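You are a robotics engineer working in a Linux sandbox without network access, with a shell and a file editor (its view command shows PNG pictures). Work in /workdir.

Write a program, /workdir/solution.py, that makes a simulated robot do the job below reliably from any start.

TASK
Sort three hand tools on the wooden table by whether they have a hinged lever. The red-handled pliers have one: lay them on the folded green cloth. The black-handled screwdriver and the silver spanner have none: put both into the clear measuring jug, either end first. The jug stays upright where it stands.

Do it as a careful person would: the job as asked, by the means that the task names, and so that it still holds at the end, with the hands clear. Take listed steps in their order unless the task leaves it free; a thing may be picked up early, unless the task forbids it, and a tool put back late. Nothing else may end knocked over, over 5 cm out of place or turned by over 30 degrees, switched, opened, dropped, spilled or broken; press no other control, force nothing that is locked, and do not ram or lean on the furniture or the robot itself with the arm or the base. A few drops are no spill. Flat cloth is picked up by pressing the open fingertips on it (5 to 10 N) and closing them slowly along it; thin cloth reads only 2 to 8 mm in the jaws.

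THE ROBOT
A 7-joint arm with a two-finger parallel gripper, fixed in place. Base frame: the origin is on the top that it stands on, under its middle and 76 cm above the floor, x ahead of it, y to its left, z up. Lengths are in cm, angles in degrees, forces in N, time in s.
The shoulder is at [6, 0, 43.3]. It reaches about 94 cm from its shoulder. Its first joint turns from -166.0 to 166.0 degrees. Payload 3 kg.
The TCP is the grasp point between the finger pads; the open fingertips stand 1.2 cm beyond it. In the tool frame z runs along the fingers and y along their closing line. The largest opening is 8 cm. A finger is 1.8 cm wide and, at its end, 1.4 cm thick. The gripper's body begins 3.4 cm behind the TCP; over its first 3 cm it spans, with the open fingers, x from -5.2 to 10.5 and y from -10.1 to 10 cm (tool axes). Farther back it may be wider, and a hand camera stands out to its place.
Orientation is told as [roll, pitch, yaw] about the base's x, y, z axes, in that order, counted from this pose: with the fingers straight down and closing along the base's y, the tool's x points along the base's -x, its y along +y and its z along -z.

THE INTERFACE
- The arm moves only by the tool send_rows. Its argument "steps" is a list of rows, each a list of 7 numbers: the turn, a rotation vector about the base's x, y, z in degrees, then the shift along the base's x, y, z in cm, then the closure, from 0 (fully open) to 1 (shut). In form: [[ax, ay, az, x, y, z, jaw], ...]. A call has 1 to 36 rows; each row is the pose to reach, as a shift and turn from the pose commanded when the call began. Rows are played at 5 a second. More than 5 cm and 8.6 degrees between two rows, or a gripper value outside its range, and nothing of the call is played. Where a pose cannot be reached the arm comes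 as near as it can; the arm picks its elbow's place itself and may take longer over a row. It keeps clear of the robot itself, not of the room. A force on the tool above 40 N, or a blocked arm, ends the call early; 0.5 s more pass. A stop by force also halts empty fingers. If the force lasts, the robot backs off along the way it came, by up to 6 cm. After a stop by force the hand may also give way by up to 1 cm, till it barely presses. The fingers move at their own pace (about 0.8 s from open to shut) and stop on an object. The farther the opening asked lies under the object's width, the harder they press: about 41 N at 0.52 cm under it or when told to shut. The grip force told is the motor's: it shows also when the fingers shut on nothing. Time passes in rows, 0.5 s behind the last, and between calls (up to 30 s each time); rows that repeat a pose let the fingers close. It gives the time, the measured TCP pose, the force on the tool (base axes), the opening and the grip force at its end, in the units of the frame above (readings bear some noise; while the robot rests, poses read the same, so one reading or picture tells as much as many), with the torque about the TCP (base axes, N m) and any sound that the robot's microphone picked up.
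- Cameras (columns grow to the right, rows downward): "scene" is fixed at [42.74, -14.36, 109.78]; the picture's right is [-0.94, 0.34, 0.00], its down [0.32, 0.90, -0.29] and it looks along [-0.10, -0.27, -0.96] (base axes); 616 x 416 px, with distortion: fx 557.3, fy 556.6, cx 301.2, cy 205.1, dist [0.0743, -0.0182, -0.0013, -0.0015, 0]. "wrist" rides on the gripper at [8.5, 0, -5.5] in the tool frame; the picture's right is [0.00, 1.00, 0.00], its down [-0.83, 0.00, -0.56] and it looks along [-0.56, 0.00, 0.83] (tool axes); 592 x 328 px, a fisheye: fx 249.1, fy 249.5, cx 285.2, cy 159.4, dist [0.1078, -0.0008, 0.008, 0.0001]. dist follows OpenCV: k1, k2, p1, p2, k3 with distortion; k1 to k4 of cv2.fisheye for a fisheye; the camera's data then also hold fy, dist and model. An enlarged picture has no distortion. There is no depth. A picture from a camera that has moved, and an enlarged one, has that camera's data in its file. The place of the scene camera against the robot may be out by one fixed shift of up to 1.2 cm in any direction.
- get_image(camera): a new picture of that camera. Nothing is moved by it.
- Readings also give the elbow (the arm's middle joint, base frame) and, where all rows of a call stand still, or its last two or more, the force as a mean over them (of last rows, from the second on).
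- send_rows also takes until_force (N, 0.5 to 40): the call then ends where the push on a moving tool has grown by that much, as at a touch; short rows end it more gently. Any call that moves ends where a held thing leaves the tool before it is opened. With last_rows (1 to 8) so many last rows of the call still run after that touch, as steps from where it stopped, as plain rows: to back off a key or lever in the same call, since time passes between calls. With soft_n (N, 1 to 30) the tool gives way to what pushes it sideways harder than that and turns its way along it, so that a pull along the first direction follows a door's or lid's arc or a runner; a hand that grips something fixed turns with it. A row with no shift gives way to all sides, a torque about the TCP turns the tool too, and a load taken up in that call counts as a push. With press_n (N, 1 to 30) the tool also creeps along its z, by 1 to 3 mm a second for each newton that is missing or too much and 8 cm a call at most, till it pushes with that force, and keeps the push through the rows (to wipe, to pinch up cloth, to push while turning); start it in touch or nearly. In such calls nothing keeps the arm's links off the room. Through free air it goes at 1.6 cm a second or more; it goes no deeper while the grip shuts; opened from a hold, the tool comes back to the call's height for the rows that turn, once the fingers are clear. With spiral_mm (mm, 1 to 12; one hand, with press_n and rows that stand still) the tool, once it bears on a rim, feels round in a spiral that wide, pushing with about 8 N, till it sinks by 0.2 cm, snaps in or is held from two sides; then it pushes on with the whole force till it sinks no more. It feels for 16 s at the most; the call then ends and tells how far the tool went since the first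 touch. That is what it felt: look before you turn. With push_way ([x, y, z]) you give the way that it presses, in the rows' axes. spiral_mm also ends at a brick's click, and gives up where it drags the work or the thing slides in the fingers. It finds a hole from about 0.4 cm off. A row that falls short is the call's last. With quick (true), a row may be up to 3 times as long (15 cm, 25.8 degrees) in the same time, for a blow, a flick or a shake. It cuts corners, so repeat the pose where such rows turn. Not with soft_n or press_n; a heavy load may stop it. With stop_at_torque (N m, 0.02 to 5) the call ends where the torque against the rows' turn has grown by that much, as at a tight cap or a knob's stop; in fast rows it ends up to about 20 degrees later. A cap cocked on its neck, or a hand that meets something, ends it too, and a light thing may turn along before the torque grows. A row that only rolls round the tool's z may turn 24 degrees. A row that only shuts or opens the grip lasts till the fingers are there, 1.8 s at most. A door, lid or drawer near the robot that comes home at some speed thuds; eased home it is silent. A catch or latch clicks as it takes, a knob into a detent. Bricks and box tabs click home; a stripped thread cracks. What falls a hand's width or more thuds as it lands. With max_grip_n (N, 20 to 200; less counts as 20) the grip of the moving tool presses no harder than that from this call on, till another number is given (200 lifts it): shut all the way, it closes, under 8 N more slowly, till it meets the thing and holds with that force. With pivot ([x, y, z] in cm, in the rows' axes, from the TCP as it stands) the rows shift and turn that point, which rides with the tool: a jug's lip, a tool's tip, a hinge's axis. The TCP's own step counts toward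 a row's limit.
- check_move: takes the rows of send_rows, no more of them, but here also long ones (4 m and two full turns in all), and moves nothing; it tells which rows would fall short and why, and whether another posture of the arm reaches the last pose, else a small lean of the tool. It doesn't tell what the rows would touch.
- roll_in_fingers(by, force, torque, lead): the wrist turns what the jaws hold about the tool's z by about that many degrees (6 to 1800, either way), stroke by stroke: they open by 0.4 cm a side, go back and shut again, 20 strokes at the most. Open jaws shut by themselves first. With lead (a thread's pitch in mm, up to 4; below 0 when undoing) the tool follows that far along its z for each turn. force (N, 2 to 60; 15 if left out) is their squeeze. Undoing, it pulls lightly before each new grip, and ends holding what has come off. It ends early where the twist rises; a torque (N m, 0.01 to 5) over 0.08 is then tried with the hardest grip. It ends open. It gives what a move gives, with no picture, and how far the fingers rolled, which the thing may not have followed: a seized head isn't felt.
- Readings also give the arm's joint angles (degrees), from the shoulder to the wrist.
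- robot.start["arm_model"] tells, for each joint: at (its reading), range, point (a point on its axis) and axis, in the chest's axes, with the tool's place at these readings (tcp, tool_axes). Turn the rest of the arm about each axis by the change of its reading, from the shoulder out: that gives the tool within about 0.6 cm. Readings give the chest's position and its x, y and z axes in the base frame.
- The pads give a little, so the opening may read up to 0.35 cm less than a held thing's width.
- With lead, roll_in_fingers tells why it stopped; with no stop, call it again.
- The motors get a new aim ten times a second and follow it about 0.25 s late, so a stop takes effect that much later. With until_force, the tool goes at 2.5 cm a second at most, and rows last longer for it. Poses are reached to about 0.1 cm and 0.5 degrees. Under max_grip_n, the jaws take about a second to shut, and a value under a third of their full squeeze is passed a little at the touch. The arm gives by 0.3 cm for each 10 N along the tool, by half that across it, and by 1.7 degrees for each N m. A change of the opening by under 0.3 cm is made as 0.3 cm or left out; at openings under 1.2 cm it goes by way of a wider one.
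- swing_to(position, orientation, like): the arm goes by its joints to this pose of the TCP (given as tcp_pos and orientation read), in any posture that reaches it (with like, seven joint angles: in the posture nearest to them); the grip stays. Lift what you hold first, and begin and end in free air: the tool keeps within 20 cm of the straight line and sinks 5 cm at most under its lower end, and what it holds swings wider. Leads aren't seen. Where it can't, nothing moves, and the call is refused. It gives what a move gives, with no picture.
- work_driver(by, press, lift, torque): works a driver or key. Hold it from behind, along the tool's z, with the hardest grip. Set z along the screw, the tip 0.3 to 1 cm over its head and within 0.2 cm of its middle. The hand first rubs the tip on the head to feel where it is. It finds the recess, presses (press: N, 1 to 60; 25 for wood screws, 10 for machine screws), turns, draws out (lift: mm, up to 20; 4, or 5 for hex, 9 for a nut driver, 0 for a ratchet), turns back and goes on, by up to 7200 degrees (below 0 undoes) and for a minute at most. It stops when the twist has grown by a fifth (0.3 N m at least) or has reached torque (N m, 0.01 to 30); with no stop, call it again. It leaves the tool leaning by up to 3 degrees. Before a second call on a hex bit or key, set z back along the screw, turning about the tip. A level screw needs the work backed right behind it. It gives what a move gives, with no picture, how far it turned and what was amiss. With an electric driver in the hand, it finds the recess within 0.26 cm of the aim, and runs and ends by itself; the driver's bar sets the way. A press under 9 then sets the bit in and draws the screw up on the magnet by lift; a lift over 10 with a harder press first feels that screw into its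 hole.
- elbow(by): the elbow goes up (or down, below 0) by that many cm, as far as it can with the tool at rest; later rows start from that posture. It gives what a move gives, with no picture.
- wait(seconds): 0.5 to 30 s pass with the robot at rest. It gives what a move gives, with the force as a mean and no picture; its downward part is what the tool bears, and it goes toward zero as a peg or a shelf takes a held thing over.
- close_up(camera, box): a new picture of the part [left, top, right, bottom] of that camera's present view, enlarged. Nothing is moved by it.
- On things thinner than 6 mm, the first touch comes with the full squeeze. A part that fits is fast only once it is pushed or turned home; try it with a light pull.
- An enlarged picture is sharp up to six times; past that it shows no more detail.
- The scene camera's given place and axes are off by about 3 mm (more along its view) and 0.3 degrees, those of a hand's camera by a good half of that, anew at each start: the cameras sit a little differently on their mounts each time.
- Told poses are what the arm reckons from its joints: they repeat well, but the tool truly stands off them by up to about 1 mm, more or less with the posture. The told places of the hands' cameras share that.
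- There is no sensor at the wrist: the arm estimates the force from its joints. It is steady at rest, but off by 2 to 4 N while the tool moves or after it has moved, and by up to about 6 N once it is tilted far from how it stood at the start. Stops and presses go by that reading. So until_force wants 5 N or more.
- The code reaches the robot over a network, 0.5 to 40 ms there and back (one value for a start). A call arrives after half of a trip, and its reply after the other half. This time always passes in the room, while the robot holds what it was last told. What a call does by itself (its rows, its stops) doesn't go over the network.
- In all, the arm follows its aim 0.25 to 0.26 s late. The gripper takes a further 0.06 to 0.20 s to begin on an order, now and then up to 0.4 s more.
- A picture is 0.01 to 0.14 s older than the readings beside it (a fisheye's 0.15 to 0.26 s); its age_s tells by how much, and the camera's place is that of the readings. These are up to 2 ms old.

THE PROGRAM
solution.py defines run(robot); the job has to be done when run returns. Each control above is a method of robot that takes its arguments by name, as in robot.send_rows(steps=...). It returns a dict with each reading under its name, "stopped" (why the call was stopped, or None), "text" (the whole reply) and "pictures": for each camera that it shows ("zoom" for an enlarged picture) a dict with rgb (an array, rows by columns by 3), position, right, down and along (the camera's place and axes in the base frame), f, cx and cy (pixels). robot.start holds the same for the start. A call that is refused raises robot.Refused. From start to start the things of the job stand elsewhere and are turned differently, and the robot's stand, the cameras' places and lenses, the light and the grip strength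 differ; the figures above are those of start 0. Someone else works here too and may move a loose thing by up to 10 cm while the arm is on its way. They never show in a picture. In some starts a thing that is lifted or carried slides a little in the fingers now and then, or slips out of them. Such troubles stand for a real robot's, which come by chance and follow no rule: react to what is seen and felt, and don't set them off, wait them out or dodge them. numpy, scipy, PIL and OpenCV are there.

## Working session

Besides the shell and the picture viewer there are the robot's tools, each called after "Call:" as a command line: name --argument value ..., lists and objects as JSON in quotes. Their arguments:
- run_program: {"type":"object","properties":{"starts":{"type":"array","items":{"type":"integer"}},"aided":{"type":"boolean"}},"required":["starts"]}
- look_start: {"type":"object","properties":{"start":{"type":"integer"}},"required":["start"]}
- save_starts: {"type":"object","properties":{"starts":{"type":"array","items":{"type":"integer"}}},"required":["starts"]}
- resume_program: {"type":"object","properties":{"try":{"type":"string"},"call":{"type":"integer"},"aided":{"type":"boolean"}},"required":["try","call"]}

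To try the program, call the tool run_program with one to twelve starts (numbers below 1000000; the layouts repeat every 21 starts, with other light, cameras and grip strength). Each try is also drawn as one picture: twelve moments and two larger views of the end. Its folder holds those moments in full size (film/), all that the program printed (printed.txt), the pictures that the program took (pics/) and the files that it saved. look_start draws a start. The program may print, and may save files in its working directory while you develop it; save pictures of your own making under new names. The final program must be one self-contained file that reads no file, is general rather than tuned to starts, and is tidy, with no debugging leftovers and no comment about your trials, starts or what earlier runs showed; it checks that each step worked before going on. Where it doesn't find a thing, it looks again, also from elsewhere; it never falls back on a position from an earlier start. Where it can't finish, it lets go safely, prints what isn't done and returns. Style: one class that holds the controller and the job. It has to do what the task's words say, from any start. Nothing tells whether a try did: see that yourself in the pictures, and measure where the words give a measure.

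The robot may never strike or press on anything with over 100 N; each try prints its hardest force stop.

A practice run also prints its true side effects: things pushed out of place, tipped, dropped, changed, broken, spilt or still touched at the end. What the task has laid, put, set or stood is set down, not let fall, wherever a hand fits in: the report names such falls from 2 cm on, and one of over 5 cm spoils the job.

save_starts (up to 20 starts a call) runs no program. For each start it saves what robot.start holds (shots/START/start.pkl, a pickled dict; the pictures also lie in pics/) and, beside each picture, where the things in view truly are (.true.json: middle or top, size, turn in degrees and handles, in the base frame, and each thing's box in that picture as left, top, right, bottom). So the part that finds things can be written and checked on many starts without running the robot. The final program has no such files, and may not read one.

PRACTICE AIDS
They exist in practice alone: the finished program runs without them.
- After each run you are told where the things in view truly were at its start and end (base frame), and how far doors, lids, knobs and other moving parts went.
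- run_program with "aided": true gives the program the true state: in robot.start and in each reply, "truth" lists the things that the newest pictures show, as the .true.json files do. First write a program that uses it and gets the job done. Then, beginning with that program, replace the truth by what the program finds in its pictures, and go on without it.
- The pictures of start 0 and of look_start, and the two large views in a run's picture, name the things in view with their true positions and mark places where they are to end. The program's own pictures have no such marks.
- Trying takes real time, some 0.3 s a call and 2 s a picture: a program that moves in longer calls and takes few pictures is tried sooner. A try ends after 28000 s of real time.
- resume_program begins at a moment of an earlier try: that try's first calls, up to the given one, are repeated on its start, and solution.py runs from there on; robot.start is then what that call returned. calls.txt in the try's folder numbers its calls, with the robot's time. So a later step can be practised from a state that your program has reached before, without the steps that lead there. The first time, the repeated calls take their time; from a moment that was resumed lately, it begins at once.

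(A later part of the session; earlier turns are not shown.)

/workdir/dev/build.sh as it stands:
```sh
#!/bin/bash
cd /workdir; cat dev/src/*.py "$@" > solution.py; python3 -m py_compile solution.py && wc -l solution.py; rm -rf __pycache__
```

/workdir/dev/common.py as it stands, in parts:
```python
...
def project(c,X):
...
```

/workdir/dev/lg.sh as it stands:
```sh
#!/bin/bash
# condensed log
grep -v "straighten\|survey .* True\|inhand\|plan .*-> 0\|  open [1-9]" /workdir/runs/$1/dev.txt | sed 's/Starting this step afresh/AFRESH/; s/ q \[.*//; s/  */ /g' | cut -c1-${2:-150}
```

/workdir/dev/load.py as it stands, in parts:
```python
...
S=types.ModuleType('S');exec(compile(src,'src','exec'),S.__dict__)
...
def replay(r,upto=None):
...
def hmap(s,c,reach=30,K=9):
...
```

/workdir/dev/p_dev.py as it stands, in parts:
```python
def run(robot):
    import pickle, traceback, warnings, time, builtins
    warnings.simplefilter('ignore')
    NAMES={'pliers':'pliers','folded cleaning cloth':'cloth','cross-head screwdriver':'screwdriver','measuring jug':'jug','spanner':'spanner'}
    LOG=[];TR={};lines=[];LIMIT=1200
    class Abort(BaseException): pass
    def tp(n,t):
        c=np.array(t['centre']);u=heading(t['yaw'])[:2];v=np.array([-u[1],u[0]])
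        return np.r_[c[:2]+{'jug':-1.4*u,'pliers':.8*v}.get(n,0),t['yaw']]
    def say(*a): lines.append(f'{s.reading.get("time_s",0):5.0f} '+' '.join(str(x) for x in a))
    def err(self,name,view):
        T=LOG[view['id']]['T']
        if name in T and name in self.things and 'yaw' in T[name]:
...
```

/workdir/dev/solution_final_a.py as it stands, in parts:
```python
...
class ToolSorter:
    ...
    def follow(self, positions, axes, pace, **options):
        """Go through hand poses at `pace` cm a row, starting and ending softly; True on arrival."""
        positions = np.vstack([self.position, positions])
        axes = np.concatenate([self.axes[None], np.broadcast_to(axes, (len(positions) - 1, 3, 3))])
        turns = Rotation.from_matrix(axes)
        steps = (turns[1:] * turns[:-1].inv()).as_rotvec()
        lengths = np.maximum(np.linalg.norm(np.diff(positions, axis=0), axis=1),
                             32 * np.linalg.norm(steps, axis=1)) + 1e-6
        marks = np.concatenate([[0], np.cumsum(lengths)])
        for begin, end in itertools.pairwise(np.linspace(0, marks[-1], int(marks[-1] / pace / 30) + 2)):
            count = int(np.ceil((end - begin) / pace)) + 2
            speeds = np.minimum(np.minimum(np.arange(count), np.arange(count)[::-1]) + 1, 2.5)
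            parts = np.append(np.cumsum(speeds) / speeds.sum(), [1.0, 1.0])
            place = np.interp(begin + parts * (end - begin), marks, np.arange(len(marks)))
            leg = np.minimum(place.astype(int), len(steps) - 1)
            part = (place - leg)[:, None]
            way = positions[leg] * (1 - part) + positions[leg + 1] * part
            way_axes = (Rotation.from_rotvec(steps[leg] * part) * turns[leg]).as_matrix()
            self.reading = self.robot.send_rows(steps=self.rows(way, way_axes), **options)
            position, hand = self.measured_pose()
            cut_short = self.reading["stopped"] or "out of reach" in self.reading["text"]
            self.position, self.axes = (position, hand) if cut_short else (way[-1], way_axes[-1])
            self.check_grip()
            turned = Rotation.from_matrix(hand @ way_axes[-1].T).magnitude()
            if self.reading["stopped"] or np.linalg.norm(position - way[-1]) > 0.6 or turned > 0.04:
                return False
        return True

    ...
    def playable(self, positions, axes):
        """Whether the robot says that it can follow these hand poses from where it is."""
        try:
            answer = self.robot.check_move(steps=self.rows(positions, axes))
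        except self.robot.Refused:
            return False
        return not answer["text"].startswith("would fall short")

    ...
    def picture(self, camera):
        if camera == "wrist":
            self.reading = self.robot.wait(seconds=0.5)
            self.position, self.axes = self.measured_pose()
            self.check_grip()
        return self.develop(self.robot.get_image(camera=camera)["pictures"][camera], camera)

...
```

```bash
cd /workdir && sed -n 1,110p dev/src/10_head.py && sed -n 90,330p runs/036_start223/calls.txt | awk '{printf "%s:%s:%s ", $1,$2,$4} END{print ""}' | sed 's/send_rows/S/g; s/check_move/c/g; s/get_image/I/g' | cut -c1-4000; ls runs/036_start223/pics | head -40 | tr '\n' ' '; cat dev/t_show.py
```

```text
"""Lay the pliers on the green cloth; put the spanner and the screwdriver into the jug.

Lengths are in cm and angles in degrees. A thing's pose is (x, y, yaw) on the table, a hand pose
is a position and a rotation matrix whose columns are the tool's axes, all in the base frame.
"""
import itertools
from collections import Counter, namedtuple

import cv2
import numpy as np
from scipy import ndimage
from scipy.spatial.transform import Rotation

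UP = np.array([0.0, 0.0, 1.0])
FINGERS_DOWN = np.diag([-1.0, 1.0, -1.0])
MAX_OPENING = 8.0
LOOK_HEIGHT = 10.0
TOUCH = 8.0
MAX_STEPS = 40
MAX_RELOCATIONS = 5
# How far round the middle of the scene camera's picture things are looked for.
SEARCH_REACH = 70

# The hand as boxes (low corner, high corner) in the tool frame; fingers from their pad's face.
HAND_BOXES = [((-2.1, -10.2, -10.5), (2.1, 10.2, -3.4)), ((-5.2, -1.7, -11.0), (-2.1, 1.7, -4.6)),
              ((7.5, -1.5, -8.4), (9.6, 1.5, -4.8)), ((9.6, -1.5, -7.8), (11.0, 1.5, -6.2)),
              ((2.1, -0.6, -10.0), (7.5, 0.6, -7.0)),
              ((-4.5, -4.5, -18.0), (4.5, 4.5, -10.5)), ((0.0, -9.0, -15.5), (8.5, 0.0, -11.0))]
FINGER_BOXES = [((-0.9, 0.0, -0.8), (0.9, 1.4, 1.2)), ((-1.05, 0.4, -3.4), (1.05, 2.6, -0.8))]
# The robot's stand (plate, post) as boxes in the base frame.
STAND_BOXES = [((-20.0, -13.2, 6.0), (15.2, 21.7, 10.0)), ((-19.0, 13.0, 10.0), (-13.0, 19.0, 150.0))]

JUG_HEIGHT, JUG_RIM, JUG_FOOT, JUG_FLOOR = 14.5, 5.95, 5.0, 0.4
JUG_SPOUT, JUG_HANDLE, JUG_HANDLE_TOP = 7.3, 10.1, 13.6
# Half length, half width and height of the things that lie flat.
SIZES = {"pliers": (8.6, 2.55, 1.6), "screwdriver": (9.45, 1.55, 2.75),
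         "spanner": (8.65, 1.45, 0.9), "cloth": (8.05, 8.4, 2.1)}

# A tone is a log colour as brightness, red against green and green against blue.
TO_TONE = np.float32([[0.3, 1, 0], [0.5, -1, 1], [0.2, 0, -1]])
GREYISH_BROWN = (4.95, 0.07, 0.11)
# How a surface differs from the table, as weights on its tone.
RED, GREEN, BLACK, STEEL = (0, 2.5, 0), (0, -3.0, 0), (-2.0, 0, 0), (0, -10.0, -10.0)
# The parts of each thing: look, height and the left half of the outline, with the outside on
# its left. A thing's x axis points to the pliers' nose, the driver's tip, the spanner's open end.
OUTLINES = {
    "pliers": [(RED, 1.0, [(1.5, 0.75), (-2, 1.25), (-5, 1.48), (-8.6, 1.5), (-8.6, 2.55), (-5, 2.68),
                           (-2, 2.47), (1.5, 2.15), (1.5, 0.75)]),
               (STEEL, 1.0, [(3.2, 1.2), (6.8, 1.2), (8.6, 0.6), (8.6, 0)])],
    "screwdriver": [(BLACK, 1.5, [(-9.45, 0), (-9.45, 1.35), (-3, 1.55), (-0.6, 0.95), (1.3, 1.2), (1.3, 0.5)]),
                    (STEEL, 1.4, [(2, 0.25), (9.2, 0.25)])],
    "spanner": [(STEEL, 0.7, [(-8.65, 0), (-8.35, 0.73), (-7.6, 1.03), (-6.7, 0.58), (-2, 0.55)]),
                (STEEL, 0.5, [(-2, 0.55), (3, 0.62), (5.9, 0.85)]),
                (STEEL, 0.5, [(5.9, 0.85), (6.6, 1.35), (7.4, 1.47), (8.4, 1.0)])],
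    "cloth": [(GREEN, 1.5, [(-8, 0), (-8, 8.2), (8, 8.2), (8, 0)])]}

# Where the pliers' hinge is; their halves may lie spread by an angle about it.
HINGE = 4.6
# The middle of the dark hole in the spanner's ring.
RING = np.array([-7.6, 0.0, 0.8])
# A point of each thing that shows the look of its first part.
ANCHORS = {"pliers": (-4, 2, 0), "screwdriver": (-5, 0, 0), "spanner": (0, 0, 0), "cloth": (0, 0, 0)}
TOOLS = ("pliers", "spanner", "screwdriver")

# Grips across a tool as (x, width there, cost): near its balance point to carry it "flat", at
# one end to hold it "upright", and wherever the fingers can get at it to "slide" it on the table.
GRIPS = {
    "flat": {"pliers": [(0.6, 4.9, 0.0), (-1.2, 5.1, 0.5), (-3.0, 5.3, 1.2)],
             "screwdriver": [(-4.0, 3.1, 0.0), (-6.0, 3.1, 0.3), (-8.0, 3.0, 0.9)],
             "spanner": [(0.3, 1.2, 0.0), (-1.0, 1.15, 0.8), (1.6, 1.25, 0.8)]},
    "upright": {"screwdriver": [(-6.6, 3.1, 0.0), (-7.6, 3.1, 0.2)],
                "spanner": [(-7.6, 2.05, 0.0)]},
    "slide": {"pliers": [(6.0, 2.4, 0.0), (-7.0, 5.2, 0.0)],
              "screwdriver": [(-8.0, 3.0, 0.0), (-4.0, 3.1, 0.0), (0.0, 2.1, 0.2), (4.0, 0.55, 0.5),
                              (7.5, 0.55, 0.7)],
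              "spanner": [(-7.6, 2.05, 0.0), (-4.0, 1.15, 0.0), (4.0, 1.4, 0.0), (7.2, 2.9, 0.2)]}}
# Where there is no room to grip a tool, the fingertips rake it sideways: (x, y of the side that they
# push on, opening). The pliers can also be hooked between their handles.
RAKES = {"pliers": [(-0.5, 2.45, 2.0), (-6.5, -1.5, 0.0)], "screwdriver": [(-3.0, 1.55, 3.0)],
         "spanner": [(0.0, 0.7, 5.0)]}
# At the very end of the arm's reach, the fingertips press on top of a tool and drag it: (x, height there).
DRAGS = {"pliers": [(HINGE, 1.15)], "screwdriver": [(-3.5, 2.75), (-7.0, 2.7)],
         "spanner": [(0.0, 0.6), (6.3, 0.7), (-7.6, 0.85)]}
# The tools that go into the jug as chains of balls: distance from the lower end, offset to the side, radius.
BALLS = {"spanner": np.array([(0.8, -1, 0.5), (0.8, 1, 0.5), (4, 0, 0.7), (6.5, 0, 0.6), (9, 0, 0.6), (11.5, 0, 0.6),
                              (14, 0, 0.6), (16.3, 0, 1.05)]),
         "screwdriver": np.array([(0.3, 0, 0.3), (3, 0, 0.3), (6, 0, 0.3), (9.2, 0, 1.2), (12, 0, 1.55),
                                  (15, 0, 1.55), (17.6, 0, 1.5)])}
GOALS = {"pliers": "cloth", "spanner": "jug", "screwdriver": "jug"}
FINAL_USE = {"pliers": "flat", "spanner": "upright", "screwdriver": "upright"}
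# What is tried first. The screwdriver's tip finds its way past the spanner more easily than the reverse.
ORDER = [("pliers", "deliver"), ("pliers", "lay aside"), ("spanner", "deliver"), ("spanner", "lay aside"),
         ("spanner", "slide"), ("screwdriver", "deliver"), ("screwdriver", "lay aside"), ("screwdriver", "slide"),
         ("pliers", "slide")]
# The score from which a thing counts as seen: anywhere, from near where it is expected, and in the jug.
SURE = {"pliers": 0.62, "screwdriver": 0.6, "spanner": 0.58, "cloth": 0.5, "jug": 0.55}
SURE_NEAR = {"pliers": 0.55, "screwdriver": 0.45, "spanner": 0.27, "cloth": 0.42, "jug": 0.36}
SURE_IN_JUG = {"screwdriver": 0.55, "spanner": 0.15}

# The grid on which the clutter is mapped: its low corner and its cells of 1 cm.
GRID_LOW, GRID_SHAPE = np.array([-30.0, -110.0, 0.0]), (150, 220, 48)

# A tool in the hand: its frame in the hand's, its width in the grip, the opening that frees it and,
# if it is only raked, the one way in its own frame that it can be pushed.
Hold = namedtuple("Hold", "name position axes width opening push", defaults=[None])
# A hand pose at the work, and the points through which the TCP leaves it.
Move = namedtuple("Move", "cost position axes way")


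def unit(v):
90:118.2:c 91:120.7:S 92:124.2:S 93:126.3:S 94:128.4:S 95:128.4:I 96:128.7:c 97:131.6:S 98:131.7:c 99:135.4:S 100:135.5:c 101:137.6:S 102:138.6:wait 103:138.7:I 104:141.1:S 105:142.1:wait 106:142.2:I 107:144.1:S 108:145.1:wait 109:145.1:I 110:149.7:c 111:151.8:S 112:151.9:c 113:156.2:S 114:156.3:c 115:159.2:S 116:160.2:wait 117:160.3:I 118:162.3:S 119:165.0:S 120:167.4:S 121:169.5:S 122:169.8:c 123:172.1:S 124:172.1:c 125:177.1:S 126:177.1:c 127:179.4:S 128:182.9:S 129:185.2:S 130:187.4:S 131:187.4:I 132:187.7:c 133:190.8:S 134:191.6:elbow 135:191.7:c 136:193.4:S 137:193.5:c 138:195.6:S 139:196.6:wait 140:196.6:I 141:199.0:S 142:200.1:wait 143:200.1:I 144:202.0:S 145:203.1:wait 146:203.1:I 147:207.4:c 148:209.5:S 149:210.3:elbow 150:210.4:c 151:212.3:S 152:212.4:c 153:215.3:S 154:216.3:wait 155:216.4:I 156:218.4:S 157:221.1:S 158:223.5:S 159:225.6:S 160:225.9:c 161:228.6:S 162:229.8:elbow 163:229.9:c 164:231.4:S 165:231.4:c 166:234.0:S 167:237.4:S 168:239.8:S 169:241.9:S 170:241.9:I 171:242.2:c 172:245.3:S 173:245.4:c 174:247.1:S 175:247.2:c 176:249.3:S 177:250.3:wait 178:250.4:I 179:252.7:S 180:253.8:wait 181:253.8:I 182:255.7:S 183:256.8:wait 184:256.8:I 185:261.3:c 186:263.4:S 187:263.5:c 188:265.4:S 189:265.5:c 190:268.4:S 191:269.4:wait 192:269.4:I 193:271.5:S 194:274.2:S 195:276.6:S 196:278.7:S 197:278.9:c 198:281.7:S 199:281.7:c 200:283.2:S 201:283.3:c 202:285.8:S 203:289.3:S 204:291.6:S 205:293.7:S 206:293.8:I 207:294.1:c 208:297.2:S 209:297.2:c 210:299.0:S 211:299.0:c 212:301.2:S 213:302.2:wait 214:302.2:I 215:304.6:S 216:305.6:wait 217:305.6:I 218:307.6:S 219:308.6:wait 220:308.6:I 221:313.0:c 222:315.1:S 223:315.2:c 224:317.1:S 225:317.2:c 226:320.1:S 227:321.1:wait 228:321.2:I 229:323.2:S 230:325.9:S 231:328.3:S 232:330.4:S 233:330.7:c 234:333.4:S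 235:333.4:c 236:335.0:S 237:335.1:c 238:337.4:S 239:340.8:S 240:343.2:S 241:345.3:S 242:345.3:I 243:345.6:c 244:348.7:S 245:348.8:c 246:350.5:S 247:350.6:c 248:352.7:S 249:353.7:wait 250:353.8:I 251:356.1:S 252:357.2:wait 253:357.2:I 254:359.1:S 255:360.2:wait 256:360.2:I 257:363.9:c 258:366.6:S 259:367.4:elbow 260:367.5:c 261:373.4:S 262:373.5:c 263:376.2:S 264:377.2:wait 265:377.3:I 266:379.4:S 267:382.1:S 268:384.4:S 269:386.5:S 270:386.8:c 271:390.7:S 272:392.3:elbow 273:392.3:c 274:398.1:S 275:398.2:c 276:400.7:S 277:401.8:wait 278:401.8:I 279:402.0:c 280:404.9:S 281:405.0:I 282:413.1:S 283:413.1:I 284:415.9:S 285:419.1:S 286:419.1:I 287:419.4:c 288:422.2:S 289:422.2:c 290:424.9:S 291:425.0:c 292:427.1:S 293:428.2:wait 294:428.2:I 295:430.4:S 296:431.4:wait 297:431.5:I 298:433.4:S 299:434.4:wait 300:434.5:I 301:438.6:c 302:440.7:S 303:440.8:c 304:444.3:S 305:444.3:c 306:447.3:S 307:448.3:wait 308:448.3:I 309:450.4:S 310:453.1:S 311:455.4:S 312:457.6:S 313:457.9:c 314:460.2:S 315:460.2:c 316:461.8:S 317:461.8:c 318:464.1:S 319:467.6:S 320:469.9:S 321:472.1:S 322:472.1:I 323:472.3:c 324:475.4:S 325:475.5:c 326:477.2:S 327:477.3:c 328:479.4:S 329:480.4:wait 330:480.5:I 
000_scene.json 000_scene.png 000_wrist.json 000_wrist.png 002_scene.json 002_scene.png 003_scene.json 003_scene.png 012_wrist.json 012_wrist.png 016_wrist.json 016_wrist.png 019_wrist.json 019_wrist.png 029_wrist.json 029_wrist.png 032_wrist.json 032_wrist.png 036_wrist.json 036_wrist.png 045_wrist.json 045_wrist.png 049_wrist.json 049_wrist.png 052_wrist.json 052_wrist.png 062_wrist.json 062_wrist.png 065_wrist.json 065_wrist.png 069_wrist.json 069_wrist.png 078_wrist.json 078_wrist.png 082_wrist.json 082_wrist.png 085_wrist.json 085_wrist.png 095_wrist.json 095_wrist.png from load import *
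ims=[]
for a in sys.argv[1:]:
    r,ids=a.split(':');L=devlog(r)
    for k in map(int,ids.split(',')):
        e=L[k];im=e['view']['rgb'].copy();s=S.ToolSorter(FakeRobot(e["start"]));v=s.prepared(dev_view(e,s),'jug')
        m=np.isnan(v['tone'][...,0]).astype(np.uint8);cv2.drawContours(im,cv2.findContours(m,cv2.RETR_LIST,cv2.CHAIN_APPROX_NONE)[0],-1,(255,0,255),1)
        if e['held']:
            p,R=e['pose'];h=e['held'];draw(im,e['view'],h[0],p+R@h[1],R@h[2],(0,255,0))
        for n,q in e['things'].items():
            if n!='jug': draw(im,e['view'],n,*S.frame_of(q),(255,255,0))
            else:
                for r_,z in((5,0),(5.95,14.5)):
                    for p in S.project(e['view'],q*[1,1,0]+r_*S.heading(np.arange(0,360,6))+z*S.UP): cv2.circle(im,(int(p[0]),int(p[1])),0,(255,255,0),-1)
        cv2.putText(im,f'{r} #{k}',(4,14),0,.5,(255,255,0));ims.append(im)
tile(ims,min(3,len(ims)))
```

```bash
cd /workdir && sed -i 's/LIMIT=1200/LIMIT=1500/' dev/p_dev.py && dev/build.sh dev/p_dev.py && cat dev/load.py
```

```text
1778 solution.py
import glob,types,sys
from common import *
src=''.join(open(f).read() for f in sorted(glob.glob('/workdir/dev/src/*.py')))
S=types.ModuleType('S');exec(compile(src,'src','exec'),S.__dict__)
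class FakeRobot:
    class Refused(Exception): pass
    def __init__(s,i): s.start=start(i%21 if i>=40 else i)
def true_pose(n,t):
    c=np.array(t['centre']);a=np.radians(t['yaw']);u=np.array([np.cos(a),np.sin(a)]);v=np.array([-u[1],u[0]])
    return np.r_[c[:2]+{'jug':-1.4*u,'pliers':.8*v}.get(n,0),t['yaw']]
def dev_wrist(s,v,gap=8):
    A=np.c_[v['right'],v['down'],v['along']];B=np.c_[[0,1,0],[-.827,0,-.562],[-.562,0,.827]];R=Ro.from_matrix(A@B.T).as_matrix();p=v['position']-R@[8.5,0,-5.5]
    s.reading=dict(s.reading,tcp_pos=p,orientation=Ro.from_matrix(R@DOWN).as_euler('xyz',degrees=True),finger_gap=gap)
    return s.develop(v,'wrist')
def log(run,pat='*'): return pickle.load(open(sorted(glob.glob(f'/workdir/runs/{pat}_start{run}/log.pkl'))[-1],'rb'))
def true_sorter(i):
    s=S.ToolSorter(FakeRobot(i));s.things={k:true_pose(k,t) for k,t in truth(i).items()};occ=np.zeros(S.GRID_SHAPE,bool)
    cells=np.moveaxis(np.indices(S.GRID_SHAPE),0,-1)+S.GRID_LOW;seen={}
    for j in (i%21,i%21+21):
      for c in('scene','wrist'):
        if j<40:
          for t in json.load(open(f'/workdir/shots/{j}/pics/000_{c}.true.json'))['things']:
            if t['name'] not in NAMES and 'size' in t and 'foot_top_z' in t and t['foot_top_z'][0]>-2: seen[t['name'],round(t['centre'][0]/5),round(t['centre'][1]/5)]=t
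    for t in seen.values():
        o,R=S.frame_of([*t['centre'][:2],t.get('yaw',0)]);l=(cells[:,:,0]-o)@R
        m=(abs(l[...,0])<t['size'][0]/2)&(abs(l[...,1])<t['size'][1]/2);h=t['foot_top_z'][1]
        if 'cleaner' in t['name']: h=15
        occ[m,:int(h+1)]=True
    s.handle_yaw=s.things["jug"][2];s.seen=seen
    s.clutter_distance=S.ndimage.distance_transform_edt(~occ).astype(np.float32)-.5
    v=s.develop(s.robot.start['pictures']['scene'],'scene');w=S.wooden(v['tone'])&(cv2.blur(np.nan_to_num(v['tone'][...,2]),(5,5))<.12)
    s.bare_table=S.sample(w.astype(np.float32),S.project(v,cells[:,:,0]))>.5
    return s
def devlog(r):
    f=sorted(glob.glob(f'/workdir/runs/{r}/log.pkl'))[-1];L=pickle.load(open(f,'rb'))
    for e in L: e['start']=int(f.split('start')[1].split('/')[0].split('_')[0])
    return L
def dev_view(e,s=None,held=True):
    s=s or S.ToolSorter(FakeRobot(e.get('start',0)));p,R=e['pose']
    s.reading=dict(s.reading,tcp_pos=p,orientation=Ro.from_matrix(R@DOWN).as_euler('xyz',degrees=True),finger_gap=e['gap']);s.reading['joint angles']=e.get('q',s.joints);s.held=S.Hold(*e['held']) if e['held'] else None
    s.camera_errors=[0.]*(3 if e.get('cal') else 1 if s.held else 0);v=s.develop(e['view'],e['camera'])
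    return v if np.isfinite(v['position']).all() else dict(v,position=e['view']['position'])
def draw(im,view,name,pos,axes,col):
    for look,h,c in S.OUTLINES[name]:
        for p in S.project(view,S.placed(S.outline(c,h,.3)[0],pos,axes)): cv2.circle(im,(int(round(p[0])),int(round(p[1]))),0,col,-1)
def replay(r,upto=None):
    L=devlog(r)[:upto];s=S.ToolSorter(FakeRobot(int(r.split('start')[1])))
    for i,e in enumerate(L):
        if i>=2 and all('stereo_pictures' in x['stack'] and 'survey' in x['stack'] for x in L[i-1:i+1]):
            s.things=dict(e['things']);s.handle_yaw=e['handle'];vs=[dev_view(x,s) for x in L[i-2:i+1]]
            v=vs[0];c=v['position']+48*(S.turn([0,-1,0],0)@np.zeros(3));p,R=L[i-2]['pose'];c=v['position']+48*R@(S.turn([0,-1,0],26.)@S.UP)
            n=min(s.things,key=lambda n:np.linalg.norm(s.things[n][:2]-c[:2]));s.map_clutter(vs,s.things[n])
    e=L[-1];s.things=dict(e['things']);s.handle_yaw=e['handle'];s.position,s.axes=e['pose'];s.reading['joint angles']=e['q'];s.held=None
    return s,L
def hmap(s,c,reach=30,K=9):
    occ=s.seen_blocked&~s.seen_free;h=(occ*np.arange(1,49)).max(2);i,j=(np.round(c[:2])-S.GRID_LOW[:2]).astype(int)
    h=np.pad(h,reach)[i:i+2*reach,j:j+2*reach].T[::-1];im=cv2.applyColorMap(np.uint8(np.clip(h*12,0,255)),cv2.COLORMAP_JET)[...,::-1].copy();im[h==0]=255
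    im=cv2.resize(im,None,fx=K,fy=K,interpolation=cv2.INTER_NEAREST)
    px=lambda p:(int((p[0]-round(c[0])+reach+.5)*K),int((round(c[1])-p[1]+reach-.5)*K))
    for n,q in s.things.items():
        if n=='jug': cv2.circle(im,px(q),int(5.95*K),(0,0,0),1)
        else:
            for p in S.placed(S.tool_points(n),*S.frame_of(q)): cv2.circle(im,px(p),1,(0,0,0),-1)
    return im,px
```

Call:
run_program --starts '[223,230]' --aided true

```text
start 223: the program ran to its end; ended at 1067 s after 733 calls; force stops 0; side effects: none; picture: runs/037_start223/film.png
truly, at the start (base frame, cm): pliers middle [40.0, 40.2, 0.8], turned -61.0 degrees; folded cleaning cloth middle [25.6, 19.9, 1.0], turned 107.0 degrees; cross-head screwdriver middle [29.9, 62.1, 1.4], turned 98.0 degrees; measuring jug middle [58.5, 57.3, 7.3], turned -139.0 degrees; spanner middle [62.4, 41.7, 0.4], turned 61.0 degrees; track link middle [14.2, 36.5, 1.4], turned to -0.0 degrees (shut 0.0, open 50.0); track link middle [13.4, 32.8, 1.4], turned to -0.0 degrees (shut 0.0, open 50.0)
truly, at the end (base frame, cm): pliers middle [35.8, 54.7, 0.8], turned 90.0 degrees; folded cleaning cloth middle [25.6, 19.9, 1.0], turned 107.0 degrees; cross-head screwdriver middle [59.5, 58.5, 8.5], turned -45.0 degrees; measuring jug middle [58.5, 57.3, 7.3], turned -138.0 degrees; spanner middle [59.5, 61.3, 8.6], turned -83.0 degrees; filter basket lid middle [2.3, 73.3, 16.5], turned to 10.8 degrees (shut 0.0, open 120.0); filter basket catch middle [8.0, 79.9, 16.1], turned to 0.0 degrees (shut 90.0, open 0.0); bagged ball bearing middle [17.7, 48.2, 0.5], turned 84.0 degrees; zip bag of bearings middle [14.7, 50.3, 0.4]; bagged ball bearing middle [14.8, 48.7, 0.5], turned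 45.0 degrees; bagged ball bearing middle [15.9, 46.4, 0.5], turned 65.0 degrees; track link middle [9.1, 44.3, 1.4], turned to 0.0 degrees (shut 0.0, open 50.0); track link middle [11.9, 39.1, 1.4], turned to 0.0 degrees (shut 0.0, open 50.0); track link middle [6.6, 46.5, 1.4], turned to 0.0 degrees (shut 0.0, open 50.0); track link middle [14.2, 36.5, 1.4], turned to -0.0 degrees (shut 0.0, open 50.0); track link middle [8.1, 40.6, 1.4], turned to 0.0 degrees (shut 0.0, open 50.0)
truly, parts that move: track link turns from 0 (shut) to 50 (open) degrees: -0 at the start, -0 to -0 on the way, -0 at the end; track link turns from 0 (shut) to 50 (open) degrees: -0 at the start, -0 to -0 on the way, -0 at the end; filter basket lid turns from 0 (shut) to 120 (open) degrees: 10.8 at the start, 10.8 to 10.8 on the way, 10.8 at the end; filter basket catch turns from 90 (shut) to 0 (open) degrees: 0 at the start, 0 to 0 on the way, 0 at the end; front right wheel turns from 0 (shut) to 360 (open) degrees: -0 at the start, -0 to -0 on the way, -0 at the end; track link turns from 0 (shut) to 50 (open) degrees: 0 at the start, 0 to 0 on the way, 0 at the end; track link turns from 0 (shut) to 50 (open) degrees: 0 at the start, 0 to 0 on the way, 0 at the end; track link turns from 0 (shut) to 50 (open) degrees: -0 at the start, -0 to -0 on the way, -0 at the end
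1067 Not done: the pliers could not be brought to the cloth.
 1067 end ['screwdriver', 'spanner'] real 1114

start 230: the program ran to its end; ended at 558 s after 403 calls; force stops 0; side effects: none; picture: runs/037_start230/film.png
truly, at the start (base frame, cm): pliers middle [86.1, -24.7, 0.8], turned -93.0 degrees; folded cleaning cloth middle [67.1, -52.1, 1.0], turned -178.0 degrees; cross-head screwdriver middle [44.0, -27.3, 1.4], turned 12.0 degrees; measuring jug middle [71.4, 24.3, 7.3], turned 13.0 degrees; spanner middle [65.1, 3.1, 0.4], turned -87.0 degrees; ball bearing middle [54.4, 3.6, 0.8], turned 90.0 degrees; ball bearing middle [51.0, 0.4, 0.8], turned 90.0 degrees; yellow parts tray middle [53.0, 0.0, 1.1], turned 90.0 degrees; ball bearing middle [54.6, -3.5, 0.8], turned 90.0 degrees; pan-head screw middle [55.5, 12.5, 0.9], turned 98.0 degrees; pan-head screw middle [50.9, 12.7, 0.9], turned 80.0 degrees; red parts tray middle [53.0, 15.5, 1.1], turned 90.0 degrees; spare wheel middle [41.5, 1.5, 0.9], turned 90.0 degrees; pan-head screw middle [54.9, 18.5, 0.9], turned 76.0 degrees; pan-head screw middle [51.4, 18.7, 0.9], turned 110.0 degrees; green parts tray middle [41.5, 16.5, 1.1], turned 90.0 degrees
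truly, at the end (base frame, cm): pliers middle [66.4, -52.1, 2.8], turned -43.0 degrees; folded cleaning cloth middle [67.1, -52.1, 1.0], turned -178.0 degrees; cross-head screwdriver middle [71.5, 24.9, 8.7], turned -72.0 degrees; measuring jug middle [71.4, 24.3, 7.3], turned 13.0 degrees; spanner middle [69.4, 26.3, 8.5], turned -65.0 degrees; track link middle [56.3, -52.3, 1.4], turned to -0.0 degrees (shut 0.0, open 50.0); track link middle [54.2, -49.2, 1.4], turned to -0.0 degrees (shut 0.0, open 50.0); track link middle [56.6, -56.4, 1.4], turned to -0.0 degrees (shut 0.0, open 50.0); track link middle [50.8, -49.0, 1.4], turned to 0.0 degrees (shut 0.0, open 50.0); track link middle [56.4, -60.5, 1.4], turned to -0.0 degrees (shut 0.0, open 50.0); track link middle [48.9, -52.1, 1.4], turned to 0.0 degrees (shut 0.0, open 50.0); track link middle [47.1, -50.6, 1.4], turned to 0.0 degrees (shut 0.0, open 50.0); track link middle [56.3, -64.6, 1.4], turned to -0.0 degrees (shut 0.0, open 50.0); track link middle [48.7, -56.2, 1.4], turned to 0.0 degrees (shut 0.0, open 50.0); bagged ball bearing middle [48.4, -41.0, 0.5], turned 110.0 degrees; track link middle [47.4, -54.8, 1.4], turned to 0.0 degrees (shut 0.0, open 50.0)
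truly, parts that move: track link turns from 0 (shut) to 50 (open) degrees: -0 at the start, -0 to -0 on the way, -0 at the end; track link turns from 0 (shut) to 50 (open) degrees: -0 at the start, -0 to -0 on the way, -0 at the end; track link turns from 0 (shut) to 50 (open) degrees: -0 at the start, -0 to -0 on the way, -0 at the end; track link turns from 0 (shut) to 50 (open) degrees: 0 at the start, 0 to 0 on the way, 0 at the end; track link turns from 0 (shut) to 50 (open) degrees: -0 at the start, -0 to -0 on the way, -0 at the end; track link turns from 0 (shut) to 50 (open) degrees: 0 at the start, 0 to 0 on the way, 0 at the end; track link turns from 0 (shut) to 50 (open) degrees: -0 at the start, -0 to -0 on the way, -0 at the end; track link turns from 0 (shut) to 50 (open) degrees: 0 at the start, 0 to 0 on the way, 0 at the end
106 Starting this step afresh: the fingers did not get the spanner.
336 Starting this step afresh: the jug did not show where it was seen before.
  558 end ['pliers', 'screwdriver', 'spanner'] real 504
```

```bash
cd /workdir && cp dev/solution_final_a.py solution.py && head -32 runs/037_start223/dev.txt | cut -c1-160; echo ...; dev/lg.sh 037_start230 | head -70
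```

```text
   16   spot jug #2 True 0.83 [ 0.12 -0.14  0.  ]
   23 survey jug -> (True, np.int64(224), -139.0)
   31   spot cloth #5 False 0.48 [ 63.97 -47.87  23.  ]
   31   confirm cloth #5 True 0.47 0.48 [ 63.7  -48.56  26.7 ]
   37 survey cloth -> True
   47   spot screwdriver #8 True 0.94 [-0.01 -0.17  0.28]
   53 survey screwdriver -> True
   62   spot spanner #11 True 0.83 [ 0.18 -0.23 -0.72]
   68 survey spanner -> True
   78   spot pliers #14 True 0.93 [0.19 0.05 0.49]
   84 survey pliers -> True
   84 plan pliers flat -> 0
   84 plan pliers flat -> (6, 0.5)
   98   confirm pliers #17 True 0.94 0.95 [0.07 0.   0.36]
  105   open 0.0  gap 4.76 [41.  40.   1.5] tilt 18 q [ 64.  50. -12. 116. -17.  24. -48.]
  122 lower -> 0.05
  122   release pliers [ 40.  45. 180.] z 1.5
  124   open 7.5  gap 7.48 [39.4 45.   1.5] tilt 18 q [ 55.  52.  -3. 105.  29.  37.  27.]
  136   spot pliers #19 True 0.93 [ 0.02  0.08 -0.1 ]
  143 survey pliers -> True
  143 plan pliers flat -> 0
  143 plan pliers flat -> (6, 0.6)
  158   confirm pliers #22 True 0.93 0.94 [ 0.25 -0.04  0.03]
  166   open 0.0  gap 4.76 [39.2 45.   1.3] tilt 0 q [  56.   50.   -2.  115.    6.   14. -131.]
  181 lower -> 0.01
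  181   release pliers [40. 45. 90.] z 1.3
  183   open 7.5  gap 7.48 [40.  45.6  1.3] tilt 0 q [ 67.  52. -11. 112.  27.  18. -55.]
  190 straighten_arm -> [ 80.   8. -26. 115.   4.  58. -39.]
  195   spot pliers #24 True 0.92 [-0.07 -0.03  0.25]
  201 survey pliers -> True
  201 plan pliers flat -> 0
  201 plan pliers flat -> (4, 0.4)
...
 14 spot jug #2 True 0.82 [ 0.11 -0.09 0. ]
 20 survey jug -> (True, np.int64(12), 13.0)
 31 spot cloth #5 True 0.77 [-0.01 0.12 -0.95]
 47 spot screwdriver #8 True 0.78 [-0.21 0.02 0. ]
 61 spot spanner #11 True 0.92 [ 0.03 -0.19 -1.01]
 79 spot pliers #14 True 0.91 [-0. 0.07 -0.42]
 85 plan spanner flat -> (6, 0.3)
 94 confirm spanner #17 True 0.34 0.37 [ 0.01 -0.01 0.12]
 102 open 0.0 gap 0.0 [65.1 2.8 1.3] tilt 0
 106 PRINT AFRESH: the fingers did not get the spanner.
 106 TRUTH moved spanner [65.1, 3.1, 0.4] -87.0 -> [71.7, -3.0, 0.4] -89.0
 116 spot spanner #19 True 0.88 [ 0.19 -0.32 -1.72]
 124 spot spanner #20 True 0.92 [ 0.09 -0.14 -0.58]
 130 plan spanner flat -> (6, 0.5)
 141 confirm spanner #23 True 0.48 0.46 [ 0.06 0.02 -0.16]
 148 open 0.0 gap 1.26 [71.7 -3.4 1.5] tilt 18
 163 lower -> 0.1
 163 release spanner [ 60. -15. 180.] z 1.5
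 176 spot spanner #25 True 0.86 [ 0.12 0.09 -0.07]
 182 plan spanner upright -> (4, 0.1)
 192 confirm spanner #28 True 0.86 0.87 [-0.01 0.03 -0.4 ]
 199 open 0.0 gap 1.84 [ 67.6 -15. 1.5] tilt 37
 214 confirm jug #29 True 0.58 0.54 [-0.01 -0.12 0. ]
 226 lower -> 0.07
 226 release spanner [ 70.1 23.8 -54.6] z 16.7
 240 spot jug #33 True 0.8 [ 0.04 -0.13 0. ]
 246 leaning spanner #33 0.2 top [69.5 29.5 15.8] true [70.0, 26.6, 8.5]
 246 in_place spanner -> True
 246 plan screwdriver flat -> (4, 1.0)
 256 confirm screwdriver #36 True 0.76 0.31 [ 0.04 0.01 -0.19]
 264 open 0.0 gap 3.08 [ 40.1 -28.1 1.6] tilt 35
 281 lower -> 0.21
 281 release screwdriver [ 60. -25. -90.] z 1.6
 297 spot screwdriver #38 True 0.88 [ 0.1 -0.12 -0.15]
 303 plan screwdriver upright -> (12, 0.5)
 315 confirm screwdriver #41 True 0.89 0.86 [-0.02 -0.02 0.02]
 322 open 0.0 gap 3.04 [ 60.1 -17.3 1.6] tilt 37
 336 check_hold -> same
 336 confirm jug #42 False 0.35 0.39 [ 0.04 -0.13 0. ]
 336 PRINT AFRESH: the jug did not show where it was seen before.
 349 FOLLOW short stopped in row 10: the force on the tool changed by as much [68.8 -3.4 1.9] goal [68.8 -3.4 1.6] F [-4.6, -0.3, 0.5] ['lay_on_table'
 350 lower -> 0.55
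 350 release screwdriver [ 65. -10. -119.8] z 2.1
 363 spot jug #44 True 0.82 [ 0.05 -0.12 0. ]
 369 survey jug -> (True, np.int64(12), 13.0)
 378 spot screwdriver #47 True 0.85 [ 0.12 -0.08 -0.33]
 384 plan screwdriver upright -> (12, 0.3)
 394 confirm screwdriver #50 True 0.91 0.9 [-0.05 -0.01 -0.33]
 401 open 0.0 gap 3.04 [69.6 -3.9 1.6] tilt 37
 414 check_hold -> same
 414 confirm jug #51 False 0.34 0.39 [ 0.05 -0.12 0. ]
 426 lower -> 0.2
 426 release screwdriver [ 72. 24.7 -69.6] z 17.4
 440 TRUTH moved spanner [70.0, 26.6, 8.5] -78.0 -> [69.4, 26.3, 8.5] -65.0
 440 spot jug #55 True 0.76 [ 0.17 -0.15 0. ]
 446 leaning spanner #55 0.13 top [68.3 29.2 15.8] true [69.4, 26.3, 8.5]
 446 leaning screwdriver #55 0.95 top [70.3 29.1 17.2] true [71.5, 24.9, 8.7]
 446 in_place screwdriver -> True
 446 plan pliers slide -> (2, 3.2)
 458 confirm pliers #58 True 0.88 0.91 [0.18 0.19 0.32]
 464 open 0.0 gap 0.0 [ 87.3 -18.4 1.6] tilt 28
 474 release pliers [ 70.7 -20.5 -92.7] z 1.6
 476 open 0.0 gap 0.0 [ 70.9 -14. 1.6] tilt 28
 478 slide -> None
 478 TRUTH moved pliers [86.1, -24.7, 0.8] -93.0 -> [80.1, -22.3, 0.8] -50.0
 478 SCAN moved pliers #59 [ 71. -21. -93.] [ 82. -21. 296. 25.]
 487 spot pliers #60 True 0.88 [ 0.69 0.75 -12.5 ]
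 496 spot pliers #61 True 0.88 [ 0.7 0.88 -13.04]
 502 plan pliers flat -> (4, 1.2)
 514 confirm pliers #64 True 0.87 0.83 [ 0.66 0.8 -12.81]
```

```bash
cd /workdir/dev && cat common.py | head -30; cat > t_m223.py <<'E'
from load import *
s,L=replay('037_start223',22)
print(s.things)
im,px=hmap(s,s.things['cloth'],30,8)
ids=[i for i,e in enumerate(L) if 'survey' in e['stack'] and e['camera']=='wrist']
print(ids)
near=min(ids,key=lambda i:np.linalg.norm(S.project(L[i]['view'],np.array([[25.6,19.9,2.]]))[0]-[285,100]) if 'stereo_pictures' not in L[i]['stack'] else 1e9)
print(near)
a=np.vstack([L[near]['view']['rgb'],L[near+1]['view']['rgb']]);b=np.zeros((656,480,3),np.uint8);b[:480]=im
cv2.imwrite('/tmp/m.png',np.hstack([a,b])[...,::-1])
E
python3 t_m223.py 2>&1 | tail
```

```text
import pickle, json, numpy as np, cv2
NAMES={'pliers':'pliers','folded cleaning cloth':'cloth','cross-head screwdriver':'screwdriver','measuring jug':'jug','spanner':'spanner'}
def start(i): return pickle.load(open(f'/workdir/shots/{i}/start.pkl','rb'))
def truth(i):
    T={}
    for c in('scene','wrist'):
        for t in json.load(open(f'/workdir/shots/{i}/pics/000_{c}.true.json'))['things']:
            if t['name'] in NAMES: T.setdefault(NAMES[t['name']],t)
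    return T
from scipy.spatial.transform import Rotation as Ro
DOWN=np.diag([-1.,1,-1])
def rot(o): return Ro.from_euler('xyz',o,degrees=True).as_matrix()@DOWN
def project(c,X):
    d=np.asarray(X,float)-c['position'];x=d@c['right'];y=d@c['down'];z=d@c['along']
    m=c.get('model');k=c.get('dist')
    if m=='fisheye':
        r=np.hypot(x,y)+1e-9;t=np.arctan2(r,z);t2=t*t;s=t*(1+t2*(k[0]+t2*(k[1]+t2*(k[2]+t2*k[3]))))/r;a,b=x*s,y*s
    else:
        a,b=x/z,y/z
        if k is not None:
            r2=a*a+b*b;g=1+r2*(k[0]+r2*(k[1]+r2*k[4]));a,b=a*g+2*k[2]*a*b+k[3]*(r2+2*a*a),b*g+k[2]*(r2+2*b*b)+2*k[3]*a*b
    return np.stack([c['cx']+c['f']*a,c['cy']+c.get('fy',c['f'])*b],-1)
def rect(c,o,eu,ev,ur,vr,ppc,grid=True):
    u=np.arange(ur[0],ur[1],1/ppc);v=np.arange(vr[0],vr[1],1/ppc)
    X=np.asarray(o)+u[None,:,None]*np.asarray(eu)+v[:,None,None]*np.asarray(ev)
    m=project(c,X).astype(np.float32);im=cv2.remap(c['rgb'],m[...,0],m[...,1],cv2.INTER_CUBIC)
    if grid:
        g=im.copy()
        for a in range(int(np.ceil(ur[0])),int(ur[1])+1):
            x=int((a-ur[0])*ppc);cv2.line(g,(x,0),(x,9999),(0,255,255) if a%5==0 else (0,120,255),1)
{'screwdriver': array([30.00978565, 62.04986684, 98.64375   ]), 'spanner': array([62.34797705, 41.6960661 , 61.5675    ]), 'cloth': array([ 53.41427105,  95.01205041, 133.705     ]), 'jug': array([59.32327105, 58.13205041,  0.        ]), 'pliers': array([ 39.97525,  44.92475, 179.9025 ])}
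[2, 3, 4, 5, 6, 7, 8, 9, 10, 11, 12, 13, 14, 15, 16, 19, 20, 21]
14
```

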